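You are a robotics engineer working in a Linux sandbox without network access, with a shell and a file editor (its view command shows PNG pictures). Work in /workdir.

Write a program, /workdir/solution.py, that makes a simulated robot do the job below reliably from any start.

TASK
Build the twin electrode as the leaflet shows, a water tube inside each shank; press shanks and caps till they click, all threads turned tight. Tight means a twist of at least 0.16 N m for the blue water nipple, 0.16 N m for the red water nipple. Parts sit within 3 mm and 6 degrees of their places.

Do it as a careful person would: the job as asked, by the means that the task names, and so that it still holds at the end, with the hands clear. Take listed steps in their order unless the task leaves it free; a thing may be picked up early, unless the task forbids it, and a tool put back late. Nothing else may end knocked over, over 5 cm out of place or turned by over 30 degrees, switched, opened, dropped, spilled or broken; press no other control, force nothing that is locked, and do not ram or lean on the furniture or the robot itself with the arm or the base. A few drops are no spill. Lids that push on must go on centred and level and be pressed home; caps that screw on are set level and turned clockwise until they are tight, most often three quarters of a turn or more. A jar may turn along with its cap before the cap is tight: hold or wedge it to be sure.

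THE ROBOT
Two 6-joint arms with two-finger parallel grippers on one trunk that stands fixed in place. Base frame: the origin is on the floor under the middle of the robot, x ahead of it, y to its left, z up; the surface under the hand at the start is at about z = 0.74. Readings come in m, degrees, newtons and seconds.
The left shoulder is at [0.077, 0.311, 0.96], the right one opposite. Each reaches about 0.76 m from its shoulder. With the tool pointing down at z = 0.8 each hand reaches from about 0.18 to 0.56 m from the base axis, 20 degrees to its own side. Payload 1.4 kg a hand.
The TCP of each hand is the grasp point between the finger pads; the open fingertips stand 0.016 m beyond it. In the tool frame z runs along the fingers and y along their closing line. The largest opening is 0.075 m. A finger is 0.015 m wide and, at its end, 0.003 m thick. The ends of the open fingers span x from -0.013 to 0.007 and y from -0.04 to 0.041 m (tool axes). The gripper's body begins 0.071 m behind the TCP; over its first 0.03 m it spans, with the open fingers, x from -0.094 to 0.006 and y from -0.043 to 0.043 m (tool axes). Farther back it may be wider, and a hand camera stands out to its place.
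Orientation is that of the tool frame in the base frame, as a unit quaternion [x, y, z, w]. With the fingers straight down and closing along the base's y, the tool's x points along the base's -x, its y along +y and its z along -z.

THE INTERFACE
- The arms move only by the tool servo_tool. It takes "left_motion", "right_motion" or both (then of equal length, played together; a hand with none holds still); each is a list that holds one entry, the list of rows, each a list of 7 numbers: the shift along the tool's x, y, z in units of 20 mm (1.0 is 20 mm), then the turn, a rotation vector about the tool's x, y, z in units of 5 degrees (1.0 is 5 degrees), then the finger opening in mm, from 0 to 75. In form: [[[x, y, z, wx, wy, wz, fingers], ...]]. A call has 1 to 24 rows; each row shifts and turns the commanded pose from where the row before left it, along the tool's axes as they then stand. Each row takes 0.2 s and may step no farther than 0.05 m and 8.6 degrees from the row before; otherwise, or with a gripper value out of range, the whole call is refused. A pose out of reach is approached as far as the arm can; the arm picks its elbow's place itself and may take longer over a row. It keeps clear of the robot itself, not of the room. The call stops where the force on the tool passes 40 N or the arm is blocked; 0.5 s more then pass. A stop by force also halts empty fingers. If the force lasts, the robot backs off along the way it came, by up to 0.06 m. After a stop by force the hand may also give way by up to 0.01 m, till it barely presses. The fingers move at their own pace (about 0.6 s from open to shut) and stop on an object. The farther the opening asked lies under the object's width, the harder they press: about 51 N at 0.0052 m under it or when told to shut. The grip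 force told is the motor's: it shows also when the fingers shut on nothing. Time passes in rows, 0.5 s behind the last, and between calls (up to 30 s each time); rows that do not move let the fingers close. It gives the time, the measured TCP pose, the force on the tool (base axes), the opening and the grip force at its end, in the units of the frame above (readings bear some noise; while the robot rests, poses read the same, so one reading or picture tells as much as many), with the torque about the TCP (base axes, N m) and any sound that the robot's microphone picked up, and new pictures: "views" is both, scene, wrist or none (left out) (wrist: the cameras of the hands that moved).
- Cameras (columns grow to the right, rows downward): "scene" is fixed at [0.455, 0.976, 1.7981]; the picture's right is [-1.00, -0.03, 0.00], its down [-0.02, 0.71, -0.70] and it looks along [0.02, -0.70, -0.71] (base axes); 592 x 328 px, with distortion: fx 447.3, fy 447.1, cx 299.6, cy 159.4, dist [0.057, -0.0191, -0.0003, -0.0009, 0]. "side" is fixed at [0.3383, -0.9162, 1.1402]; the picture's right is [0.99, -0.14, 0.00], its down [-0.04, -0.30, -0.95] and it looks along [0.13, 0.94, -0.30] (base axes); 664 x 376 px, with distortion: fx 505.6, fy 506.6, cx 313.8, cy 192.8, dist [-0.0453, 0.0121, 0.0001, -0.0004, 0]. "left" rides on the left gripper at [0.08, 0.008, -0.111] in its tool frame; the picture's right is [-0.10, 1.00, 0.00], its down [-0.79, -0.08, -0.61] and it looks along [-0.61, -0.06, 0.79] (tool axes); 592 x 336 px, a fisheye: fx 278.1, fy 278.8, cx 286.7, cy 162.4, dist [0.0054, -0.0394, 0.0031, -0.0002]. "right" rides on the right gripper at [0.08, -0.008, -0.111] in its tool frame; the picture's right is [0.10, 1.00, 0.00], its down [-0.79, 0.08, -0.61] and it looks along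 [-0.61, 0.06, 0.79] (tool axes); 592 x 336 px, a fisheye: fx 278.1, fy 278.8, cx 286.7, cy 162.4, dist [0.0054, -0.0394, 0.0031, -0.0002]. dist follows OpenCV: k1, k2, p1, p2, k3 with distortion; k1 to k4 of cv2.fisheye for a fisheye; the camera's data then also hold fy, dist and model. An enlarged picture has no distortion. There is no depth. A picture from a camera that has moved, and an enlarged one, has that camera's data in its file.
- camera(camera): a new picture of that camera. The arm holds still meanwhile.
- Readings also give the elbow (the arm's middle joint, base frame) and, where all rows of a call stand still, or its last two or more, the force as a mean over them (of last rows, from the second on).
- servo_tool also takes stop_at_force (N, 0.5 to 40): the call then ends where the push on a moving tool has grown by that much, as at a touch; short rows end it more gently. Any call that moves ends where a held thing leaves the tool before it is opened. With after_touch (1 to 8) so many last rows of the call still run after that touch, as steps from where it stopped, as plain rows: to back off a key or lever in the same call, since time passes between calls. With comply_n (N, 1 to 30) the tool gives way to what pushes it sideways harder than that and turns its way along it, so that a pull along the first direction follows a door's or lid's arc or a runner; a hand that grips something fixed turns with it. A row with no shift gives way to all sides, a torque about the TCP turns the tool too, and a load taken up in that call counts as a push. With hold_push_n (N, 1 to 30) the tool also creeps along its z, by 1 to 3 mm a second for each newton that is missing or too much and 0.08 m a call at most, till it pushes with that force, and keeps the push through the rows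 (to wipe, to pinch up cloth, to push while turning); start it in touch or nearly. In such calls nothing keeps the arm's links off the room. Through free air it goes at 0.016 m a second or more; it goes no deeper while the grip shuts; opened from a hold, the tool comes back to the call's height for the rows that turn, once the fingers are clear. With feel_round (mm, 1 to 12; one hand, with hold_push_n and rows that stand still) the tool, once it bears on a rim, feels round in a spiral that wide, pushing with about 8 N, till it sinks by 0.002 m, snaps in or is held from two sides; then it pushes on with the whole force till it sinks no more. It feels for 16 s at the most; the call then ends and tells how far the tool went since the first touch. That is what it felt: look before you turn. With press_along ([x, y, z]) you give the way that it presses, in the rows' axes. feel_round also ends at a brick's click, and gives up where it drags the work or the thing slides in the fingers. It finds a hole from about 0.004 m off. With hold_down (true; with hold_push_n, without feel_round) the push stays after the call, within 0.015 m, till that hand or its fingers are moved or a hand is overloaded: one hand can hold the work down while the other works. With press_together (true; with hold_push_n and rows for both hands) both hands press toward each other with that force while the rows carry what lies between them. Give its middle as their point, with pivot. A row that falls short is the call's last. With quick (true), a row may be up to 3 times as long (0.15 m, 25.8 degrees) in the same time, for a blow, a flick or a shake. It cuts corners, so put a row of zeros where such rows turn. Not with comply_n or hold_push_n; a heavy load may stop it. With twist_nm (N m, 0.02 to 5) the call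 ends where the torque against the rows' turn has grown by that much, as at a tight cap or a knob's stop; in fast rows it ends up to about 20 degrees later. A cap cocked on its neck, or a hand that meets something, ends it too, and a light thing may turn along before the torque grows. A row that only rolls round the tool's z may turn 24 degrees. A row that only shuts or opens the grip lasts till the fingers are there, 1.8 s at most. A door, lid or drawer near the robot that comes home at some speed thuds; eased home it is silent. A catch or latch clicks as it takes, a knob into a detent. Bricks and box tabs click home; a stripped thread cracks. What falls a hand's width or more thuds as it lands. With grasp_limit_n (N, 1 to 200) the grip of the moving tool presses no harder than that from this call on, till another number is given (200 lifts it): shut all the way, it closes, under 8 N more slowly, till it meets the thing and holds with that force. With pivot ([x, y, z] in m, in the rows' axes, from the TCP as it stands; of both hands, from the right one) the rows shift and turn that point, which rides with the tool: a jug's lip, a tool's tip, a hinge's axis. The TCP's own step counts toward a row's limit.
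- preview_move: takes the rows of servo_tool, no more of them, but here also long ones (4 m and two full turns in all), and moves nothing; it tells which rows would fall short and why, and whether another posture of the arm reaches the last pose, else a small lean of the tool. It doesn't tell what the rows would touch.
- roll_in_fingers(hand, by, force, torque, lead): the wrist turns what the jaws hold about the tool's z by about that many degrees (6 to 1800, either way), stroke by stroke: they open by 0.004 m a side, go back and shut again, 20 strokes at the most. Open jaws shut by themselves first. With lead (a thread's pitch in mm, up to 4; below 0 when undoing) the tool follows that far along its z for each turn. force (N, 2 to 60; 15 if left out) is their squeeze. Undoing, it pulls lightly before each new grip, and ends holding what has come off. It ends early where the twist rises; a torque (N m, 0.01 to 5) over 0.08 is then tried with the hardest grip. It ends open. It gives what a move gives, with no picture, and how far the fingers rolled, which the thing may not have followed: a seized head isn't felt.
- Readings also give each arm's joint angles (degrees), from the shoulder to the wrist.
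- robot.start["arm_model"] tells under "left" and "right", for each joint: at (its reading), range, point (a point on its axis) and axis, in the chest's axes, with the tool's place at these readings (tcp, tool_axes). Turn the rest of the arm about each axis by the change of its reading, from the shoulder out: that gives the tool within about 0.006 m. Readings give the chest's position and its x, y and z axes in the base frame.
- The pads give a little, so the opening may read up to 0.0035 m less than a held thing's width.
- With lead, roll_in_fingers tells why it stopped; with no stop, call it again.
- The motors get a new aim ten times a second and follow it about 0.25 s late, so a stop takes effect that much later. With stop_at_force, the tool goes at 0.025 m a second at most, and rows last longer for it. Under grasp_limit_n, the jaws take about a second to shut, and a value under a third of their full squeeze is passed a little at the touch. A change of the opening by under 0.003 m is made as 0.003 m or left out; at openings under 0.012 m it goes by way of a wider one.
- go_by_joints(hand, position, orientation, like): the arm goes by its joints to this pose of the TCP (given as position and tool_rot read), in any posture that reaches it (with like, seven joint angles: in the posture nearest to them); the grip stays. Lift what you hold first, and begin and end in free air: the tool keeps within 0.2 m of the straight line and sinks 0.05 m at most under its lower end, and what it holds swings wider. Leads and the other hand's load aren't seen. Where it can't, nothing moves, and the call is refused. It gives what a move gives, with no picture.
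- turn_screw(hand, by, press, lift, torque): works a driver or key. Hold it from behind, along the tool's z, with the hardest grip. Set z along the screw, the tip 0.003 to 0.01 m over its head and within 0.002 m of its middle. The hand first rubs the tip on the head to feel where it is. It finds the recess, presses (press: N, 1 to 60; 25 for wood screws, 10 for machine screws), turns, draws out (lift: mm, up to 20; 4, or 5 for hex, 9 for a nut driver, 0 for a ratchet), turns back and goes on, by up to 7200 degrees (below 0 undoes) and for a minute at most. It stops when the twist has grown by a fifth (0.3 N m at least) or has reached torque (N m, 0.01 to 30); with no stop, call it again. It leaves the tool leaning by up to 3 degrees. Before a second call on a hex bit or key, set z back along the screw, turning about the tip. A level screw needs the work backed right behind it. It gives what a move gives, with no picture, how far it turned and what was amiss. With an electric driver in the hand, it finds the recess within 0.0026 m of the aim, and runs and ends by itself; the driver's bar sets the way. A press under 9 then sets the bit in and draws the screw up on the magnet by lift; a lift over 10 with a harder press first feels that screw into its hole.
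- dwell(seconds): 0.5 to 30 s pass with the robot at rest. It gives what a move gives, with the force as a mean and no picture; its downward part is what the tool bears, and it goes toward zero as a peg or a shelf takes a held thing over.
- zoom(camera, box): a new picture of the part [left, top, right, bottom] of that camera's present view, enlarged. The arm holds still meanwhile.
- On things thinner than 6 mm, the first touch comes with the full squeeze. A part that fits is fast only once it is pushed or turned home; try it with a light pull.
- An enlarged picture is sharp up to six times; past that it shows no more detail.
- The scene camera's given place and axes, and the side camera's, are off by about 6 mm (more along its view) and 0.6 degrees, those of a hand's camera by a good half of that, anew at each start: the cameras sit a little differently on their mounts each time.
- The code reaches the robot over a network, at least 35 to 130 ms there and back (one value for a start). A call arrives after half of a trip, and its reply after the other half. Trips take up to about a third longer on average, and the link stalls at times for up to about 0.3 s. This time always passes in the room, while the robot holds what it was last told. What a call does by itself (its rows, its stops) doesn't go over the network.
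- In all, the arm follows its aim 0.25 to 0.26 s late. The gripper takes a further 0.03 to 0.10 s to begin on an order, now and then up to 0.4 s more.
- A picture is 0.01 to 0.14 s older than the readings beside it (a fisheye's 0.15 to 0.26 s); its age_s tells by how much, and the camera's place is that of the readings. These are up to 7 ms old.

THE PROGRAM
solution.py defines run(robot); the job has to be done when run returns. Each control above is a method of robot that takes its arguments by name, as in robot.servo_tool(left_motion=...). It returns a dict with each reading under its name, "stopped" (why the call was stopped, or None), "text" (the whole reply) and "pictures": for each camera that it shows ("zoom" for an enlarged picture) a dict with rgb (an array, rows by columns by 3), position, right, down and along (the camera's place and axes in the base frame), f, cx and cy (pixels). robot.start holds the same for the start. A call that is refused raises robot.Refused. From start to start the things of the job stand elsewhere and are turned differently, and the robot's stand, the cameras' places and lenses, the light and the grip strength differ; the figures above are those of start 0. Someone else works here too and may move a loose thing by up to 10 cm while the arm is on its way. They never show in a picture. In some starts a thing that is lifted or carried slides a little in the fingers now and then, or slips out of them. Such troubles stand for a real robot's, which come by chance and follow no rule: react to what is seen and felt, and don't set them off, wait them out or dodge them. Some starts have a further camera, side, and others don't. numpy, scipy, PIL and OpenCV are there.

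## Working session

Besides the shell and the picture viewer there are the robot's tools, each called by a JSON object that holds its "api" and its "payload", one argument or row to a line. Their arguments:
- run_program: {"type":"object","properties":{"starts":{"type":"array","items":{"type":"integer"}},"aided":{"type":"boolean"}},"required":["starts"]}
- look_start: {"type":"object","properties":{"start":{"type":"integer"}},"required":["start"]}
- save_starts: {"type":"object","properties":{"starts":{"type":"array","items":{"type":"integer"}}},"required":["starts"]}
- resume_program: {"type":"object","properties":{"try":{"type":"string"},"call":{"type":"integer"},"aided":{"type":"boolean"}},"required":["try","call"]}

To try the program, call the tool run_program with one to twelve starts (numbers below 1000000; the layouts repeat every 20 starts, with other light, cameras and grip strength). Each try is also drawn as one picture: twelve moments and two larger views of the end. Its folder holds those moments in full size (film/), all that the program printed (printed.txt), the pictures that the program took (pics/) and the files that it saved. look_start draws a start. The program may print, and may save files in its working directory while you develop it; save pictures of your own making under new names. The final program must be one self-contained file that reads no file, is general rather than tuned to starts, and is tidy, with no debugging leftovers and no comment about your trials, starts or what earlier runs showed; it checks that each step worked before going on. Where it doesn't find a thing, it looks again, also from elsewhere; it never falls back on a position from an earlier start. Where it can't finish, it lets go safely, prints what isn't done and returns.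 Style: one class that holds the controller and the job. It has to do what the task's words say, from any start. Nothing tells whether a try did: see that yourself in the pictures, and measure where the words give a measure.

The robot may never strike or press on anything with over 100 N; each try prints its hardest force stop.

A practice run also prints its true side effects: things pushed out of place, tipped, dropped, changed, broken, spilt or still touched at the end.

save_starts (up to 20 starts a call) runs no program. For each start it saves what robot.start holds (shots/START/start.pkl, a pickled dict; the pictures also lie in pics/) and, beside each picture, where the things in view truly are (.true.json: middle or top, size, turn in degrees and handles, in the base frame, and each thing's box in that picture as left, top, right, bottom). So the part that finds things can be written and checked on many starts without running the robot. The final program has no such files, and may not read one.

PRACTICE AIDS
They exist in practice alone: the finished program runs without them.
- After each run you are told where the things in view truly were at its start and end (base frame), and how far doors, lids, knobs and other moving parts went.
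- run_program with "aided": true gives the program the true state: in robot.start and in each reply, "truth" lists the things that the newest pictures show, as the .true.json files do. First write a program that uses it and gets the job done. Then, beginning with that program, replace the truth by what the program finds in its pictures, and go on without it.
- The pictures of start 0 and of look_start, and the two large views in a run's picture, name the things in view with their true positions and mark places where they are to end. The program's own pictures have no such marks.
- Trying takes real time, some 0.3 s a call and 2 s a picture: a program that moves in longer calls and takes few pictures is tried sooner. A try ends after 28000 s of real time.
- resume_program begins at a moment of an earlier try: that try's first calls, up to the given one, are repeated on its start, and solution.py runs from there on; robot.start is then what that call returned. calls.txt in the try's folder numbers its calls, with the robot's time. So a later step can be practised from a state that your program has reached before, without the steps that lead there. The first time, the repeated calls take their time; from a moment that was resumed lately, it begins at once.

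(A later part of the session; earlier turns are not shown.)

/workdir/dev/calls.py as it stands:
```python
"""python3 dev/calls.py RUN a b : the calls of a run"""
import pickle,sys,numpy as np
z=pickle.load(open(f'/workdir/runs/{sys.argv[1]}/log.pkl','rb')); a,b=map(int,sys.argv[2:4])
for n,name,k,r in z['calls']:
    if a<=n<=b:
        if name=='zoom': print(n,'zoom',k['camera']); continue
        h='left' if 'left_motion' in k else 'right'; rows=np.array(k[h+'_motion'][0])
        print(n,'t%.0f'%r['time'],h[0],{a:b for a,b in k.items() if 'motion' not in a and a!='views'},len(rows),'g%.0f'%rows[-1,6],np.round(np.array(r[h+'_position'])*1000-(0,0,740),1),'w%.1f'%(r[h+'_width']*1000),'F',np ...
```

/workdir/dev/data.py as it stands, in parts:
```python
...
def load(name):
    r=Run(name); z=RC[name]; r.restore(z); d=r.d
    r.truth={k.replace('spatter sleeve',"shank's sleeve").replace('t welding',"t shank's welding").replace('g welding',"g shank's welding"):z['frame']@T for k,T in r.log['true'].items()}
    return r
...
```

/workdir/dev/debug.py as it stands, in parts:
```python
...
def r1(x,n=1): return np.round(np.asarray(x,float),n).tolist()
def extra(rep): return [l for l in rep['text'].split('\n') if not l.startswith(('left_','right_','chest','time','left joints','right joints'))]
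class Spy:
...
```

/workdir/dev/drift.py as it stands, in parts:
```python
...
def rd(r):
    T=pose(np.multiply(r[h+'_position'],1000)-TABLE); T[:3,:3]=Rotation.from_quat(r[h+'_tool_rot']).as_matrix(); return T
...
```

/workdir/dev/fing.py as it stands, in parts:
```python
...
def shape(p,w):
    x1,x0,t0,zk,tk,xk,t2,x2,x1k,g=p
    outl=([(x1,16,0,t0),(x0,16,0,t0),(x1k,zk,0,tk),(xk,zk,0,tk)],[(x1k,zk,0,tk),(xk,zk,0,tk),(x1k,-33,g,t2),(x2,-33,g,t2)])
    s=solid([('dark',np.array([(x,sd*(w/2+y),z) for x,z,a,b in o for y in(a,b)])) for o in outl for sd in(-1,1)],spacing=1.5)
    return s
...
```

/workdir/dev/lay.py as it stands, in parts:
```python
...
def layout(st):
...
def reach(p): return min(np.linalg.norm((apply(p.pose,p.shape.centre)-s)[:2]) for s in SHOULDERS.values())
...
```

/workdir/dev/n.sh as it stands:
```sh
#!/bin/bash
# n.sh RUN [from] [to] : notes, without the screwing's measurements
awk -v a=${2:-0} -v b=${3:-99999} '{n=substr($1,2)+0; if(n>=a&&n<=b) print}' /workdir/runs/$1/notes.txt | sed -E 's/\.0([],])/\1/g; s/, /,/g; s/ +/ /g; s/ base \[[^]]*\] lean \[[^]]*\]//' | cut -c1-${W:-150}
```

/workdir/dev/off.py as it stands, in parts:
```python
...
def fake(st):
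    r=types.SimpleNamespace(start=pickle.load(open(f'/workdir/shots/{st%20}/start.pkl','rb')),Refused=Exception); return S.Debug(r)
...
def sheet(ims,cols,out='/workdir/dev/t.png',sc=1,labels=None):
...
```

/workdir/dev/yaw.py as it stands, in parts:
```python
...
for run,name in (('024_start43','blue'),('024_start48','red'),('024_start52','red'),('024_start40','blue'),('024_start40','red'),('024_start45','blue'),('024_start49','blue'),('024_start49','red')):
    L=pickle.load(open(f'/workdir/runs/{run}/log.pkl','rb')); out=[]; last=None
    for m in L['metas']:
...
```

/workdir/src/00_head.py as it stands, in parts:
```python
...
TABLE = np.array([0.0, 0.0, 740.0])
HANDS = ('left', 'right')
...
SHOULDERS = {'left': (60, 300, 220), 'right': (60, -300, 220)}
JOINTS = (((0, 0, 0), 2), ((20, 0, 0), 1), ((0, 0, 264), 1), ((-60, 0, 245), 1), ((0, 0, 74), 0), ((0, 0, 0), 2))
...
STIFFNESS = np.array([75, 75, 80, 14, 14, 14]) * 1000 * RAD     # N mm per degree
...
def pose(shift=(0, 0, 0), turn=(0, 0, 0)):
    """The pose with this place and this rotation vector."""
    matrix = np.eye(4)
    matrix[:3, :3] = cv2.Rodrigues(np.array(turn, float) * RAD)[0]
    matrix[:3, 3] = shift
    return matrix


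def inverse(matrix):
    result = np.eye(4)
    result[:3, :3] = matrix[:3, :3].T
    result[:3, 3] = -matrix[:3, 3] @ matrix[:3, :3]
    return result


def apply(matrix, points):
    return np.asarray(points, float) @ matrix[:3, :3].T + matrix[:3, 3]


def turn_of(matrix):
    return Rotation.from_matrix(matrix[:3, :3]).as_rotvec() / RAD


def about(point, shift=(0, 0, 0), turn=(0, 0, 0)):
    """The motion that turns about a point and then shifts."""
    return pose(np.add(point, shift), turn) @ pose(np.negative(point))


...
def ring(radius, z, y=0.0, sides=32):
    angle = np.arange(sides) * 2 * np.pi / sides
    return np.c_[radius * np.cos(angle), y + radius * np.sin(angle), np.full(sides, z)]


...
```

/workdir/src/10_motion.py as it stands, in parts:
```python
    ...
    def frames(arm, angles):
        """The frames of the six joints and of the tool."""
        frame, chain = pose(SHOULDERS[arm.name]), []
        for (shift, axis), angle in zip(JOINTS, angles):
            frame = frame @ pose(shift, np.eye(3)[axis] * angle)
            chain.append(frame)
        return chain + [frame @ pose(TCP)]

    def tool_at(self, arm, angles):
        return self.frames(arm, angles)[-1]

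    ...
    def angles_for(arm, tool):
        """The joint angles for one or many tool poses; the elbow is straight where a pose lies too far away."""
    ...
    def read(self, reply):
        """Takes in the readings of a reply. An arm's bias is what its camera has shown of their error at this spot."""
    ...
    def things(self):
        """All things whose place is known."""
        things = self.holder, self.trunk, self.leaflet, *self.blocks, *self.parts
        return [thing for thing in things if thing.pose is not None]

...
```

```bash
cd /workdir; sed -i "s/if not l.startswith(('left_'/if not l.startswith(('stops so far','left_'/" dev/debug.py; sed -i 's/| sed -E/| grep -v "< stops so far: [0-9]*\\(, the hardest at [0-9]* N\\)\\?$" | sed -E/' dev/n.sh; cat dev/drift.py; python3 dev/calls.py 024_start54 411 432 j | cut -c1-170; python3 dev/calls.py 024_start54 709 718 j | cut -c1-170; grep -n "^\[339\|^\[424" runs/024_start54/notes.txt | head -3;  python3 - <<'EOF'
import pickle
L=pickle.load(open('/workdir/runs/024_start54/log.pkl','rb'))
for n,name,k,r in L['calls']:
    if n in (339,342): print(r['text'][-900:]); import numpy as np; print(np.round(k['right_motion'][0],2))
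EOF
```

```text
"""python3 dev/drift.py RUN hand a b : the summed command against the reading"""
from off import *
z=pickle.load(open(f'/workdir/runs/{sys.argv[1]}/log.pkl','rb')); h=sys.argv[2]; a,b=map(int,sys.argv[3:5]); cmd=None
def rd(r):
    T=pose(np.multiply(r[h+'_position'],1000)-TABLE); T[:3,:3]=Rotation.from_quat(r[h+'_tool_rot']).as_matrix(); return T
cmd=rd(fake(int(sys.argv[1].split('start')[1])).robot.start) if 0 else None
for n,name,k,r in z['calls']:
    if name!='servo_tool' or h+'_motion' not in k: continue
    rows=np.array(k[h+'_motion'][0])
    if cmd is None: cmd=rd(r); continue
    for w in rows: cmd=cmd@pose(w[:3]*20,w[3:6]*5)
    st=r['stopped'] or next((key for key in r if 'out of reach' in key),None)
    if st: cmd=rd(r)
    R=rd(r)
    if a<=n<=b: print(n,len(rows),'g%.0f'%rows[-1,6],'pos',r1(R[:3,3],0),'read-cmd',r1((R-cmd)[:3,3]),r1(turn_of(R@inverse(cmd))),'M',r[h+'_moment'],'F',r1(r[h+'_ft_force'],0),(st or '')[:50])
411 t809 r {} 10 g36 [ 517.5 -118.9   69.1] w35.5 F [-0. -4.  2.] M [0.01, -0.04, -0.04] [ 22  68   0  36  79  78 -77]  []
412 t812 r {} 10 g36 [ 523.8 -113.9   69.7] w35.5 F [ 7. -2.  4.] M [-0.09, -0.07, -0.04] [ 23  69   0  35  78  78 -77]  []
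413 t814 r {'grasp_limit_n': 20} 2 g0 [ 532.6 -108.9   68.8] w20.4 F [ 2. -3.  4.] M [0.04, -0.09, -0.02] [ 23  70   0  33  77  78 -77]  []
414 t814 l {} 1 g75 [258.2 346.8 285.8] w75.1 F [ 2. -0.  0.] M [-0.03, 0.01, 0.0] [-11  -7   0 101  84  94   7]  []
415 t815 r {} 1 g0 [ 534.9 -107.9   70.6] w20.4 F [ 8. -2.  4.] M [0.09, 0.09, 0.07] [ 23  70   0  32  77  78 -78]  []
416 t816 r {} 2 g30 [ 535.6 -104.7   68.8] w30.3 F [-2. -3.  2.] M [-0.09, 0.0, 0.05] [ 23  70   0  33  76  77 -78]  []
417 t818 r {} 5 g30 [532.1 -98.2  80.3] w30.3 F [ 1.  0. -1.] M [-0.06, 0.04, -0.01] [ 22  77   0  17  88  73 -80]  []
418 t822 r {} 12 g30 [500.6 -96.  123.2] w30.3 F [-5. -3. -2.] M [0.06, -0.07, -0.01] [26 36  0 84 32 93 -1] stopped in row 12 (right hand): the arm was blocked; the com 
419 t822 l {} 1 g75 [256.  342.5 289.6] w75.1 F [-1.  1. -2.] M [0.0, -0.04, -0.03] [-10  -8   0 100  85  94   8]  []
420 t823 r {} 1 g30 [498.7 -97.2 127.2] w30.3 F [-8. -4. -1.] M [0.06, -0.11, 0.0] [26 37  0 83 35 93 -1]  []
421 t824 r {} 1 g30 [507.7 -92.1 130.4] w30.3 F [-3. -2.  1.] M [0.03, -0.06, 0.01] [26 38  0 80 36 94  0]  []
422 t825 r {} 2 g75 [506.1 -92.5 128.6] w74.7 F [-2. -1. -1.] M [0.02, 0.03, 0.0] [26 38  0 80 36 94  0]  []
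423 zoom right
424 t829 r {} 12 g36 [ 526.1 -110.9  101. ] w35.5 F [ 3.  3. -2.] M [-0.06, 0.08, -0.03] [ 22  74   0  18  90  76 -75]  []
425 t830 l {} 1 g75 [253.6 338.1 293.9] w75.1 F [-0.  1. -1.] M [-0.04, 0.0, -0.05] [-9 -8  0 99 86 95 10]  []
426 t830 r {} 1 g36 [ 539.7 -105.3  119.2] w35.5 F [1. 0. 1.] M [0.01, -0.08, -0.01] [ 22  70   0  22  85  76 -75]  []
427 t834 r {} 10 g36 [503.  -95.6 119.6] w35.5 F [-4. -3. -1.] M [0.04, -0.01, -0.02] [26 37  0 85 32 93 -1] stopped in row 10 (right hand): the arm was blocked; the com 
428 t834 l {} 1 g75 [251.6 333.9 296.6] w75.1 F [-0.  0. -1.] M [0.0, -0.03, -0.01] [-8 -8  0 98 88 95 11]  []
429 t835 r {} 1 g36 [505.3 -94.6 123.3] w35.5 F [-4. -2. -2.] M [0.01, -0.05, 0.02] [26 37  0 84 32 93 -1]  []
430 t836 r {} 1 g36 [511.8 -89.8 138.7] w35.5 F [-3. -1. -1.] M [0.01, -0.05, 0.05] [26 37  0 81 34 94  0]  []
431 t837 r {} 2 g75 [510.5 -90.7 136.6] w74.7 F [-0. -1.  1.] M [-0.01, -0.02, 0.02] [26 37  0 81 35 94  0]  []
432 zoom right
709 t1316 r {} 12 g38 [ 726.1 -224.9   11.1] w37.0 F [1. 0. 1.] M [-0.02, 0.01, -0.02] [ 7 80  0 38 16 97 17]  []
710 t1319 r {} 8 g38 [ 726.8 -226.2   13.5] w37.0 F [-0.  1.  0.] M [-0.01, 0.02, 0.01] [ 7 79  0 38 15 97 17]  []
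711 t1320 r {} 4 g38 [ 732.7 -225.6   -3.9] w37.0 F [ 5.  1. -1.] M [0.01, 0.01, -0.01] [ 7 89  0 22 24 97 17]  []
712 t1322 r {'grasp_limit_n': 30} 2 g0 [ 741.  -224.5   12.9] w0.0 F [ 3.  0. -0.] M [-0.02, 0.02, 0.02] [ 7 89  0 19 24 97 17]  []
713 t1323 l {} 1 g30 [510.7  33.4 125. ] w30.0 F [ 0. -0. -0.] M [0.03, 0.03, -0.05] [30 51  0 58 50 90  0]  []
714 t1324 r {} 1 g0 [ 748.4 -222.5   31.5] w0.0 F [-4.  0.  4.] M [0.01, -0.07, 0.02] [ 7 88  0 17 25 97 17]  []
715 t1325 r {} 2 g10 [ 738.7 -225.2    8.5] w10.0 F [ 4.  1. -3.] M [-0.03, -0.01, -0.04] [ 7 88  0 21 24 97 17]  []
716 t1327 r {} 7 g10 [ 728.5 -224.6   66.7] w10.0 F [ 4. -0.  1.] M [0.02, -0.11, 0.04] [ 7 67  0 54  4 97 17]  []
717 t1329 r {} 3 g10 [ 646.  -238.    91.5] w10.0 F [-6. -1. -0.] M [0.0, 0.02, -0.02] [ 7 56  0 60 28 94 -1] stopped in row 3 (right hand): the arm was blocked; the comm
718 t1330 l {} 1 g30 [510.2  33.7 122.3] w30.0 F [ 1. -1. -0.] M [0.0, -0.01, 0.0] [30 51  0 58 49 90  0]  []
63:[339 t646]   < right hand out of reach, approached as far as the arm can: row 3 (row 3: joint 4 at its end (1 is at the shoulder); short by 0.006 m and 0.0 degrees)
64:[339 t648] PRINT Trying again: the right arm was stopped: right hand out of reach, approached as far as the arm can
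65:[339 t648] RECOVER red water nipple set False
t_position: [0.2666, 0.3595, 1.0074]
left_tool_rot: [-0.15, 0.988, 0.014, 0.032]
left_ft_force: [0.5, 0.6, -0.2]
left_moment: [0.01, -0.01, -0.03]
left_width: 0.0751
left_grasp_force: 0.2
left_joint angles: [-15.5, -6.1, 0.0, 103.6, 78.6, 91.1, 1.7]
left_elbow: [0.0521, 0.2979, 1.2219]
right_position: [0.5294, -0.0996, 0.821]
right_tool_rot: [0.762, -0.634, -0.12, -0.05]
right_ft_force: [3.0, -0.2, -1.5]
right_moment: [-0.06, 0.03, 0.07]
right_width: 0.0363
right_grasp_force: 0.1
right_joint angles: [23.0, 76.8, 0.0, 16.4, 88.0, 75.1, -77.6]
right_elbow: [0.315, -0.192, 1.0199]
right hand out of reach, approached as far as the arm can: row 3 (row 3: joint 4 at its end (1 is at the shoulder); short by 0.006 m and 0.0 degrees)
right joints allow a turn about the tool's z of: [0.0, -40.0]
chest position: [0.0001, -0.0001, 0.96]
chest axes: [[1.0, 0.0, 0.0], [0.0, 1.0, 0.0], [0.0, 0.0, 1.0]]
[[-6.0e-02 -1.8e-01  4.0e-02  1.0e-02 -0.0e+00 -0.0e+00  3.6e+01]
 [-6.0e-02 -1.8e-01  4.0e-02  1.0e-02 -0.0e+00 -0.0e+00  3.6e+01]
 [-6.0e-02 -1.8e-01  4.0e-02  1.0e-02 -0.0e+00 -0.0e+00  3.6e+01]
 [-6.0e-02 -1.8e-01  4.0e-02  1.0e-02 -0.0e+00 -0.0e+00  3.6e+01]
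 [-6.0e-02 -1.8e-01  4.0e-02  1.0e-02 -0.0e+00 -0.0e+00  3.6e+01]
 [-6.0e-02 -1.8e-01  4.0e-02  1.0e-02 -0.0e+00 -0.0e+00  3.6e+01]
 [-6.0e-02 -1.8e-01  4.0e-02  1.0e-02 -0.0e+00 -0.0e+00  3.6e+01]
 [-3.0e-02 -9.0e-02  2.0e-02  0.0e+00 -0.0e+00 -0.0e+00  3.6e+01]
 [-3.0e-02 -9.0e-02  2.0e-02  0.0e+00 -0.0e+00 -0.0e+00  3.6e+01]]
time: 653.8
left_position: [0.2637, 0.3556, 1.0141]
left_tool_rot: [-0.153, 0.987, 0.023, 0.031]
left_ft_force: [-0.6, -0.5, 0.0]
left_moment: [0.02, 0.0, 0.01]
left_width: 0.0751
left_grasp_force: 0.2
left_joint angles: [-14.2, -6.7, 0.0, 102.6, 80.3, 92.2, 3.4]
left_elbow: [0.049, 0.297, 1.2221]
right_position: [0.4902, -0.1013, 0.8491]
right_tool_rot: [-0.219, 0.956, 0.016, 0.197]
right_ft_force: [-4.4, -1.9, -1.4]
right_moment: [-0.01, 0.02, 0.05]
right_width: 0.0363
right_grasp_force: 0.0
right_joint angles: [26.0, 38.2, 0.0, 84.1, 35.2, 93.3, -0.5]
right_elbow: [0.2249, -0.22, 1.1681]
right joints allow a turn about the tool's z of: [120.0, -120.0]
chest position: [0.0001, -0.0001, 0.96]
chest axes: [[1.0, 0.0, 0.0], [0.0, 1.0, 0.0], [0.0, 0.0, 1.0]]
stops so far: 1
stopped in row 14 (right hand): the arm was blocked; the commanded pose is now the measured one
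[[ 6.00e-02  9.00e-02  6.00e-02 -3.00e-02  2.00e-02  2.00e-02  3.60e+01]
 [ 8.00e-02  1.50e-01  8.00e-02 -3.00e-02  2.00e-02  2.00e-02  3.60e+01]
 [ 9.00e-02  2.10e-01  9.00e-02 -3.00e-02  2.00e-02  2.00e-02  3.60e+01]
 [-2.00e-02  1.00e-02 -2.40e-01  5.10e-01  2.00e-01  1.23e+00  3.60e+01]
 [-3.00e-02  4.00e-02 -2.30e-01  5.40e-01  1.30e-01  1.25e+00  3.60e+01]
 [-4.00e-02  6.00e-02 -2.20e-01  5.50e-01  6.00e-02  1.26e+00  3.60e+01]
 [-4.00e-02  9.00e-02 -2.10e-01  5.60e-01 -1.00e-02  1.27e+00  3.60e+01]
 [-4.00e-02  1.10e-01 -2.10e-01  5.50e-01 -8.00e-02  1.29e+00  3.60e+01]
 [-4.00e-02  1.30e-01 -2.00e-01  5.40e-01 -1.60e-01  1.30e+00  3.60e+01]
 [-3.00e-02  1.40e-01 -2.00e-01  5.10e-01 -2.20e-01  1.31e+00  3.60e+01]
 [-2.00e-02  1.50e-01 -2.00e-01  4.80e-01 -2.90e-01  1.33e+00  3.60e+01]
 [-1.00e-02  1.60e-01 -2.00e-01  4.40e-01 -3.50e-01  1.34e+00  3.60e+01]
 [ 0.00e+00  1.60e-01 -2.10e-01  3.90e-01 -4.00e-01  1.36e+00  3.60e+01]
 [ 1.00e-02  1.50e-01 -2.20e-01  3.40e-01 -4.50e-01  1.37e+00  3.60e+01]]
```

```bash
cd /workdir/dev; python3 - <<'EOF'
s=open('drift.py').read()
s=s.replace("    if st: cmd=rd(r)\n    R=rd(r)\n","    R=rd(r)\n").replace("(st or '')[:50])","r1(r[h+'_joint angles'],0),(st or '')[:40])\n    if r['stopped']: cmd=R")
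open('drift.py','w').write(s)
EOF
python3 drift.py 024_start54 right 330 350 | sed 's/\.0,/,/g; s/, /,/g; s/M \[[^]]*\]//'; echo; python3 drift.py 024_start54 right 411 431 | sed 's/\.0,/,/g; s/, /,/g; s/M \[[^]]*\]//'; echo;  python3 drift.py 024_start54 right 700 725 | sed 's/\.0,/,/g; s/, /,/g; s/M \[[^]]*\]//'
```

```text
332 24 g36 pos [521,-121,105.0] read-cmd [2.9,-4.6,-1.0] [-0.2,-0.1,-0.8]  F [7,2,-1.0] [20,68,0,29,84,73,-65.0] 
333 2 g36 pos [531,-111,110.0] read-cmd [3.9,-4.6,2.0] [-0,-0.5,-0.6]  F [6,2,-0.0] [22,69,0,26,85,75,-79.0] 
334 2 g36 pos [533,-110,111.0] read-cmd [6.1,-3.6,2.9] [0.2,-0.9,-0.7]  F [1,1,0.0] [22,69,0,25,85,75,-79.0] 
336 12 g36 pos [537,-100,87.0] read-cmd [6.7,-3.5,1.6] [0.1,-1.1,-0.5]  F [-2,-1,-0.0] [23,74,0,21,84,75,-78.0] 
337 8 g36 pos [542,-98,89.0] read-cmd [14.2,-1.4,5.2] [0.6,-3.2,-0.3]  F [-7,-3,-0.0] [23,71,0,26,81,76,-78.0] 
338 9 g36 pos [529,-103,81.0] read-cmd [11,-3.5,1.2] [0.1,-2,-0.4]  F [-4,-3,-0.0] [23,70,0,29,81,75,-78.0] 
339 9 g36 pos [529,-100,81.0] read-cmd [-15.2,-17,7.4] [-0.1,-0.8,-0.4]  F [3,-0,-2.0] [23,77,0,16,88,75,-78.0] right hand out of reach,approached as f
341 2 g36 pos [534,-99,86.0] read-cmd [-16.9,-18.3,4.8] [-0.5,-0.3,-0.5]  F [-4,-0,0.0] [23,75,0,18,86,75,-78.0] 
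342 14 g36 pos [490,-101,109.0] read-cmd [-29.1,-24,-12.4] [-1.4,2.3,-0.4]  F [-4,-2,-1.0] [26,38,0,84,35,93,-0.0] stopped in row 14 (right hand): the arm 
344 1 g36 pos [499,-97,119.0] read-cmd [7.8,3.8,8.8] [0.7,-1.5,-0.0]  F [-1,-1,0.0] [26,38,0,82,35,93,-0.0] 
345 1 g36 pos [510,-92,133.0] read-cmd [7,1.5,4.4] [0.5,-0.9,-0.1]  F [-3,-0,-3.0] [26,38,0,80,35,94,-0.0] 
346 2 g75 pos [510,-91,134.0] read-cmd [7.1,2.6,5.5] [0.5,-0.9,-0.1]  F [-0,1,-1.0] [26,38,0,80,36,94,-0.0] 
348 12 g36 pos [532,-108,107.0] read-cmd [1.5,2.1,-0.6] [-0.4,-0.3,-0.1]  F [3,2,-0.0] [22,73,0,18,89,76,-78.0] 
349 2 g36 pos [532,-107,104.0] read-cmd [1.4,2.4,-3.6] [-0.3,-0.2,-0.0]  F [5,2,-2.0] [22,73,0,18,88,76,-78.0] 

411 10 g36 pos [518,-119,69.0] read-cmd [6.5,-12.4,18.2] [-2.3,-0.7,-1.2]  F [-0,-4,2.0] [22,68,0,36,79,78,-77.0] 
412 10 g36 pos [524,-114,70.0] read-cmd [6.1,-23.3,19.1] [-4.4,-0.2,-2.0]  F [7,-2,4.0] [23,69,0,35,78,78,-77.0] 
413 2 g0 pos [533,-109,69.0] read-cmd [14.9,-18.3,18.2] [-3.2,-2,-1.7]  F [2,-3,4.0] [23,70,0,33,77,78,-77.0] 
415 1 g0 pos [535,-108,71.0] read-cmd [9.5,-17.2,20.6] [-3.2,-1.1,-1.4]  F [8,-2,4.0] [23,70,0,32,77,78,-78.0] 
416 2 g30 pos [536,-105,69.0] read-cmd [10.2,-14,18.8] [-2.1,-1.1,-1.2]  F [-2,-3,2.0] [23,70,0,33,76,77,-78.0] 
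417 5 g30 pos [532,-98,80.0] read-cmd [-0.2,-1.2,-8.3] [-0.7,1.9,-0.2]  F [1,0,-1.0] [22,77,0,17,88,73,-80.0] 
418 12 g30 pos [501,-96,123.0] read-cmd [8.3,3.2,10.4] [1.8,-3,0.5]  F [-5,-3,-2.0] [26,36,0,84,32,93,-1.0] stopped in row 12 (right hand): the arm 
420 1 g30 pos [499,-97,127.0] read-cmd [-2.4,-1.1,0.2] [-0.3,1,-0.1]  F [-8,-4,-1.0] [26,37,0,83,35,93,-1.0] 
421 1 g30 pos [508,-92,130.0] read-cmd [4.3,2,5.3] [0.3,-0.3,-0.2]  F [-3,-2,1.0] [26,38,0,80,36,94,-0.0] 
422 2 g75 pos [506,-92,129.0] read-cmd [2.7,1.6,3.5] [-0.4,0.3,-0.2]  F [-2,-1,-1.0] [26,38,0,80,36,94,-0.0] 
424 12 g36 pos [526,-111,101.0] read-cmd [-4.9,-1.1,-6.4] [-1.9,1.5,-3.5]  F [3,3,-2.0] [22,74,0,18,90,76,-75.0] right hand out of reach,approached as f
426 1 g36 pos [540,-105,119.0] read-cmd [8.6,4.2,14.8] [0.1,-3.2,-3.5]  F [1,0,1.0] [22,70,0,22,85,76,-75.0] 
427 10 g36 pos [503,-96,120.0] read-cmd [-3.7,-0.4,-11.9] [-1.3,0.8,-3.4]  F [-4,-3,-1.0] [26,37,0,85,32,93,-1.0] stopped in row 10 (right hand): the arm 
429 1 g36 pos [505,-95,123.0] read-cmd [0.6,0.2,1.4] [0,-0.2,-0.0]  F [-4,-2,-2.0] [26,37,0,84,32,93,-1.0] 
430 1 g36 pos [512,-90,139.0] read-cmd [8.4,4.3,13.6] [1,-2.2,0.2]  F [-3,-1,-1.0] [26,37,0,81,34,94,-0.0] 
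431 2 g75 pos [510,-91,137.0] read-cmd [7.1,3.4,11.5] [0.8,-1.6,0.0]  F [-0,-1,1.0] [26,37,0,81,35,94,-0.0] 

703 9 g75 pos [643,-233,112.0] read-cmd [10,5.2,12.8] [0.5,-1.7,0.2]  F [-2,0,-1.0] [8,52,0,65,25,93,-1.0] 
704 2 g75 pos [643,-233,111.0] read-cmd [9.8,5.5,12.6] [0.6,-1.7,0.2]  F [-2,-1,-0.0] [8,52,0,65,25,93,-1.0] 
706 3 g38 pos [704,-227,32.0] read-cmd [10.5,5.6,13.4] [0.8,-1.1,0.1]  F [-7,0,1.0] [7,69,0,56,9,97,17.0] 
707 2 g38 pos [706,-227,32.0] read-cmd [12.2,5.4,13.9] [0.8,-1.7,0.1]  F [3,1,1.0] [7,69,0,56,8,97,17.0] 
709 12 g38 pos [726,-225,11.0] read-cmd [10.8,5.8,10.1] [0.6,-1.1,-0.3]  F [1,0,1.0] [7,80,0,38,16,97,17.0] 
710 8 g38 pos [727,-226,14.0] read-cmd [11.4,5,10.5] [0.6,-1.2,-0.3]  F [-0,1,0.0] [7,79,0,38,15,97,17.0] 
711 4 g38 pos [733,-226,-4.0] read-cmd [6.5,5.4,2.2] [0.4,0.1,-0.3]  F [5,1,-1.0] [7,89,0,22,24,97,17.0] 
712 2 g0 pos [741,-224,13.0] read-cmd [14.8,6.5,19.0] [0.8,-2,-0.2]  F [3,0,-0.0] [7,89,0,19,24,97,17.0] 
714 1 g0 pos [748,-222,32.0] read-cmd [20.2,8,33.4] [0.9,-3.8,0.0]  F [-4,0,4.0] [7,88,0,17,25,97,17.0] 
715 2 g10 pos [739,-225,8.0] read-cmd [10.5,5.3,10.4] [0.6,-1.2,-0.1]  F [4,1,-3.0] [7,88,0,21,24,97,17.0] 
716 7 g10 pos [728,-225,67.0] read-cmd [31.6,7.1,43.6] [1.3,-7.6,-0.2]  F [4,-0,1.0] [7,67,0,54,4,97,17.0] 
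717 3 g10 pos [646,-238,92.0] read-cmd [1,0.4,-8.9] [0,1.1,-0.6]  F [-6,-1,-0.0] [7,56,0,60,28,94,-1.0] stopped in row 3 (right hand): the arm w
719 1 g10 pos [647,-238,95.0] read-cmd [0.7,0,2.4] [-0,-0,-0.0]  F [-5,-0,-1.0] [7,56,0,60,28,94,-1.0] 
720 1 g10 pos [657,-236,111.0] read-cmd [3,-2.5,1.7] [0,-0.6,-0.1]  F [-7,-1,-1.0] [7,55,0,59,28,94,-1.0] 
721 2 g75 pos [659,-234,116.0] read-cmd [5,-0.4,5.8] [0.3,-1.1,-0.0]  F [2,0,-0.0] [7,55,0,58,28,93,-1.0] 
724 1 g75 pos [663,-234,121.0] read-cmd [4.2,0.3,5.8] [0.1,-0.7,-0.1]  F [-10,-1,-1.0] [7,55,0,57,28,93,-1.0] 
725 1 g75 pos [664,-233,122.0] read-cmd [5.8,0.1,12.7] [0.3,-1.8,0.1]  F [1,-0,1.0] [7,56,0,56,29,94,-1.0] 
```

```bash
cd /workdir/dev; cat > sag3.py <<'EOF'
from off import *
def pairs(run,h):
    z=pickle.load(open(f'/workdir/runs/{run}/log.pkl','rb')); cmd=None; out=[]
    def rd(r):
        T=pose(np.multiply(r[h+'_position'],1000)-TABLE); T[:3,:3]=Rotation.from_quat(r[h+'_tool_rot']).as_matrix(); return T
    o='left' if h=='right' else 'right'
    for n,name,k,r in z['calls']:
        if name!='servo_tool': continue
        if h+'_motion' not in k:
            if cmd is None: cmd=rd(r)
            continue
        rows=np.array(k[h+'_motion'][0])
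        if cmd is None: cmd=rd(r); continue
        for w in rows: cmd=cmd@pose(w[:3]*20,w[3:6]*5)
        if r['stopped'] or any('out of reach' in key for key in r): break
        if rows[-1,6]==75 and len(rows)==2 and not rows[:,:6].any() or rows[-1,6]==75 and np.abs(rows[:,:6]).max()<1e-6: out.append((n,cmd,rd(r)))
    return out
d=fake(0)
def grav(arm,q):
    ch=d.frames(arm,q); t=np.zeros(6)
    for link,c,m in ((1,(0,0,130),1.0),(2,(-55,0,120),0.8),(3,(0,0,60),0.5),(6,(-44,0,-100),0.8)):
        p=apply(ch[link],c)
        for j in range(min(link+1,6)): t[j]+=np.cross(ch[j][:3,JOINTS[j][1]],p-ch[j][:3,3])[2]*-9.8*m
    return t/STIFFNESS
for run in sys.argv[1:]:
  for h in HANDS:
    P=pairs(run,h); arm=d.arms[h]; Q=[d.angles_for(arm,R) for _,_,R in P]; G=[grav(arm,q) for q in Q]; N=np.array([p[0] for p in P])/1000
    def res(x,mode):
        out=[]
        for (n,C,R),q,g,t in zip(P,Q,G,N):
            W=about((300,0,200),x[:3]+(x[9:12]*t if mode>2 else 0),x[3:6]+(x[12:15]*t if mode>2 else 0)) if mode else np.eye(4)
            k=np.array([0,x[6],x[7],x[8],x[8],0])*(mode>1)
            T=d.tool_at(arm,d.angles_for(arm,W@C)+k*g); out+=[*(R-T)[:3,3],*(turn_of(inverse(T)@R)*5)]
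        return np.r_[out,x*0.01]
    line=''
    for mode in range(4):
        s=least_squares(res,np.zeros(15),args=(mode,),max_nfev=8); e=s.fun[:-15].reshape(-1,6); line+=' | %s'%r1(np.sqrt((e[:,:3]**2).mean(0)))
        if mode>1: line+=' %s'%r1(s.x[:9] if mode==2 else s.x[9:],1)
    print(run[-2:],h[0],len(P),P[-1][0],line.replace(', ',','),flush=True)
EOF
OMP_NUM_THREADS=1 python3 sag3.py 024_start40 024_start67 024_start49 024_start59 024_start54 024_start42
```

```text
40 l 24 792  | [2.5,1.9,2.3] | [2.1,1.6,2.1] | [2.1,1.6,2.1] [-1.2,1.1,0.7,-0.5,0.5,0.0,-0.0,-0.0,0.0] | [1.4,1.4,1.7] [-5.9,-1.7,5.2,-1.3,0.3,-0.1]
40 r 28 956  | [2.8,2.2,4.4] | [2.5,2.2,2.9] | [2.4,2.1,3.0] [-0.8,-0.2,3.2,0.1,-0.2,-0.1,-0.0,0.0,0.0] | [1.9,2.1,2.0] [-3.5,1.7,7.4,0.4,-0.5,-0.3]
67 l 27 913  | [5.8,4.9,2.4] | [1.6,2.3,2.1] | [1.6,2.3,2.1] [-5.7,-4.2,1.3,-0.1,-0.2,-0.1,0.0,-0.0,0.1] | [1.6,1.6,1.8] [0.2,-7.5,0.7,0.3,-0.8,0.6]
67 r 35 940  | [1.4,1.3,2.7] | [1.4,1.1,2.3] | [1.3,1.2,2.3] [0.3,-0.5,-1.6,0.0,0.0,-0.1,0.0,-0.1,0.1] | [1.3,1.1,2.2] [-0.0,-0.5,-1.8,0.2,-0.4,0.3]
49 l 27 870  | [3.6,2.3,3.1] | [2.8,1.9,2.1] | [2.8,1.8,2.0] [-1.5,-1.4,2.9,0.1,0.5,-0.1,-0.0,0.0,0.1] | [1.8,1.6,2.0] [8.5,-4.4,0.1,0.7,0.4,0.6]
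49 r 24 903  | [1.4,1.8,2.2] | [1.3,1.7,2.2] | [1.4,1.7,1.9] [0.1,-0.4,-2.6,-0.1,0.2,0.0,-0.1,-0.0,0.1] | [1.4,1.7,1.6] [0.7,0.3,-4.4,-0.3,-0.3,0.1]
59 l 31 908  | [2.9,3.1,3.1] | [2.7,1.4,1.9] | [2.7,1.4,1.9] [-1.1,2.8,1.2,-0.2,-0.2,0.0,-0.0,-0.0,0.1] | [1.9,1.3,1.8] [-6.6,1.9,-2.0,-0.1,-0.6,-0.1]
59 r 29 884  | [2.1,1.6,2.2] | [1.4,1.5,2.1] | [1.3,1.5,2.0] [-1.9,-0.7,0.6,0.1,0.0,-0.1,0.0,-0.0,-0.0] | [1.3,1.5,2.0] [-1.0,-1.1,-0.6,0.5,-0.4,-0.2]
54 l 14 125  | [2.0,1.6,2.2] | [0.8,0.9,1.5] | [0.8,0.8,1.3] [3.1,0.0,-1.2,-0.0,-0.0,0.3,-0.1,-0.0,0.1] | [0.8,0.8,1.2] [5.9,-6.7,8.2,-0.8,-1.4,1.6]
54 r 14 299  | [0.9,1.1,1.5] | [0.8,1.1,1.5] | [0.7,1.2,1.4] [-0.1,-0.2,-1.7,-0.0,0.1,0.0,-0.0,-0.0,0.1] | [0.7,0.6,1.2] [0.3,-15.6,7.4,-0.3,-0.3,0.2]
42 l 14 82  | [4.2,2.8,1.8] | [1.8,1.5,1.7] | [1.5,1.6,1.6] [1.4,-2.9,-0.2,0.0,0.2,0.6,0.0,-0.1,0.0] | [1.4,1.5,1.4] [-15.1,11.7,-31.4,-0.8,3.0,2.3]
42 r 71 1033  | [1.9,1.7,2.5] | [1.8,1.5,2.1] | [1.8,1.5,2.1] [-0.4,-0.3,-2.9,0.1,-0.2,-0.1,-0.0,-0.0,0.1] | [1.8,1.5,2.0] [-1.3,-0.3,-1.7,0.1,-0.4,0.0]
```

```bash
cd /workdir/dev; cat > plot.py <<'EOF'
from lay import *
def draw(d,centre,half=130,size=420,extra=()):
    im=np.full((size,size,3),(90,140,90),np.uint8); k=size/2/half
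    px=lambda P:np.int32((np.c_[-(P[:,1]-centre[1]),-(P[:,0]-centre[0])]*k+size/2))
    items=[(apply(t.pose,c),n) for t in d.things() for n,c in t.shape.pieces]
    col=dict(orange=(60,120,220),steel=(170,160,160),black=(30,30,30),paper=(230,230,230),dark=(60,60,60),red=(30,30,200),blue=(200,80,20),brass=(40,170,190),copper=(110,140,210),bronze=(40,100,180),white=(255,255,255))
    for P,n in sorted(items,key=lambda i:i[0][:,2].max()): cv2.fillConvexPoly(im,cv2.convexHull(px(P)),col[n]); cv2.polylines(im,[cv2.convexHull(px(P))],True,(0,0,0))
    for s in SHOULDERS.values():
        for r in (650,700): cv2.polylines(im,[px(ring(r,0,sides=200)+s)],True,(0,255,255))
    for P in extra: cv2.polylines(im,[cv2.convexHull(px(P))],True,(255,0,255))
    return im
if __name__=='__main__':
    ims=[];L=[]
    for st,i in ((1,6),(11,0),(13,10),(14,7),(10,6),(2,2)):
        d=layout(st); p=d.parts[i]; c=apply(p.pose,p.shape.centre); ims.append(draw(d,c)); L.append('%d %s r%.0f'%(st,p.name,reach(p))); print(L[-1],r1(c),r1(p.pose[:3,2],2))
    sheet(ims,3,labels=L)
EOF
OMP_NUM_THREADS=1 python3 plot.py
```

```text
1 long shank r574 [583.0, 63.0, 12.0] [-0.07, 1.0, -0.03]
11 blue water nipple r482 [537.0, 231.0, 13.0] [0.71, 0.71, 0.0]
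13 long shank's welding cap r715 [728.0, 44.0, 8.0] [0.17, 0.98, 0.0]
14 short shank r705 [762.0, -233.0, 12.0] [-0.98, 0.21, -0.07]
10 long shank r427 [440.0, 106.0, 15.0] [-0.4, -0.9, -0.14]
2 blue dust cap r202 [37.0, 501.0, 10.0] [0.0, 0.0, 1.0]
```

View /workdir/dev/t.png

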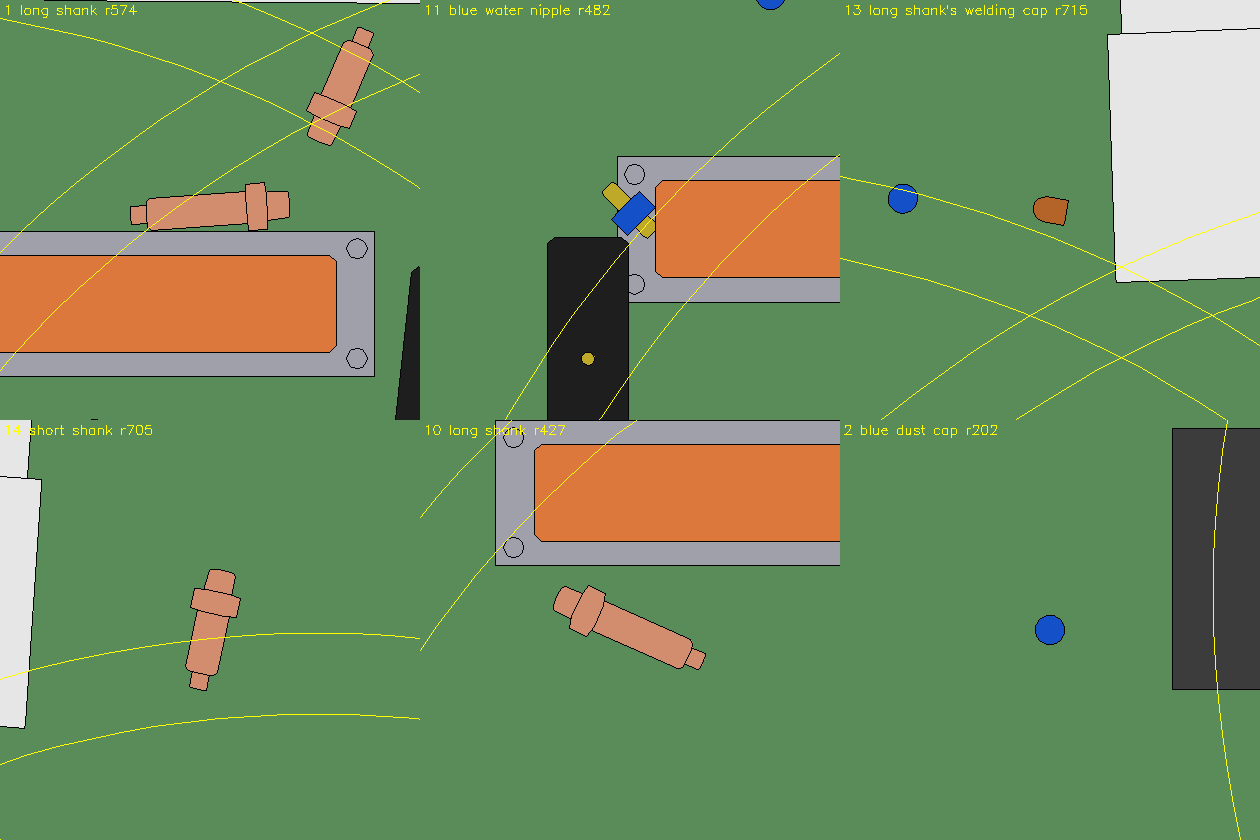

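```bash
cd /workdir; ls; ls src dev; wc -l src/*.py; ls runs | tail -20
```

```text
dev
pics
runs
shots
solution.py
src
start0
dev:
bad.pkl
base_exp.py
build.py
cal1.py
cal2.py
cal3.py
cal3f.py
cal_0.pkl
cal_1.pkl
cal_12.pkl
cal_9.pkl
calls.py
col.pkl
col.py
common.py
data.py
debug.py
det.py
drift.py
e.py
ed.py
epi.py
epi2.py
fing.pkl
fing.py
fric.py
fric2.py
gauge.py
gauge2.pkl
gauge2.py
hand.py
hgeo.py
hgeo2.py
hgeo3.py
holder0.py
holders.pkl
idn.py
kin0.py
lay.py
lay2.py
m.py
n.sh
off.py
pgeo.py
plot.py
pv.py
recal.pkl
recal.py
recal2.pkl
sag.py
sag2.py
sag3.py
sgeo.py
sheet.py
sheet_scene0.png
sheet_scene1.png
sheet_side0.png
sheet_side1.png
show.py
show2.py
t.png
t1.py
t2.png
t3.py
t4.py
t5.py
t6.py
t7.py
tail_data.py
tail_fine.py
tail_run.py
tail_x.py
tile.py
top.py
tw.py
verr.pkl
vis1.py
yaw.py

src:
00_head.py
05_shapes.py
10_motion.py
20_see.py
25_calibrate.py
30_find.py
35_locate.py
40_plan.py
50_handle.py
60_job.py
90_run.py
   151 src/00_head.py
   112 src/05_shapes.py
   262 src/10_motion.py
   225 src/20_see.py
   152 src/25_calibrate.py
   144 src/30_find.py
   185 src/35_locate.py
   196 src/40_plan.py
   273 src/50_handle.py
   141 src/60_job.py
     3 src/90_run.py
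  1844 total
019_start0
020_start0
021_start0
022_start34
023_start0
023_start3
023_start4
023_start5
024_start40
024_start42
024_start43
024_start45
024_start46
024_start48
024_start49
024_start50
024_start52
024_start54
024_start59
024_start67
```

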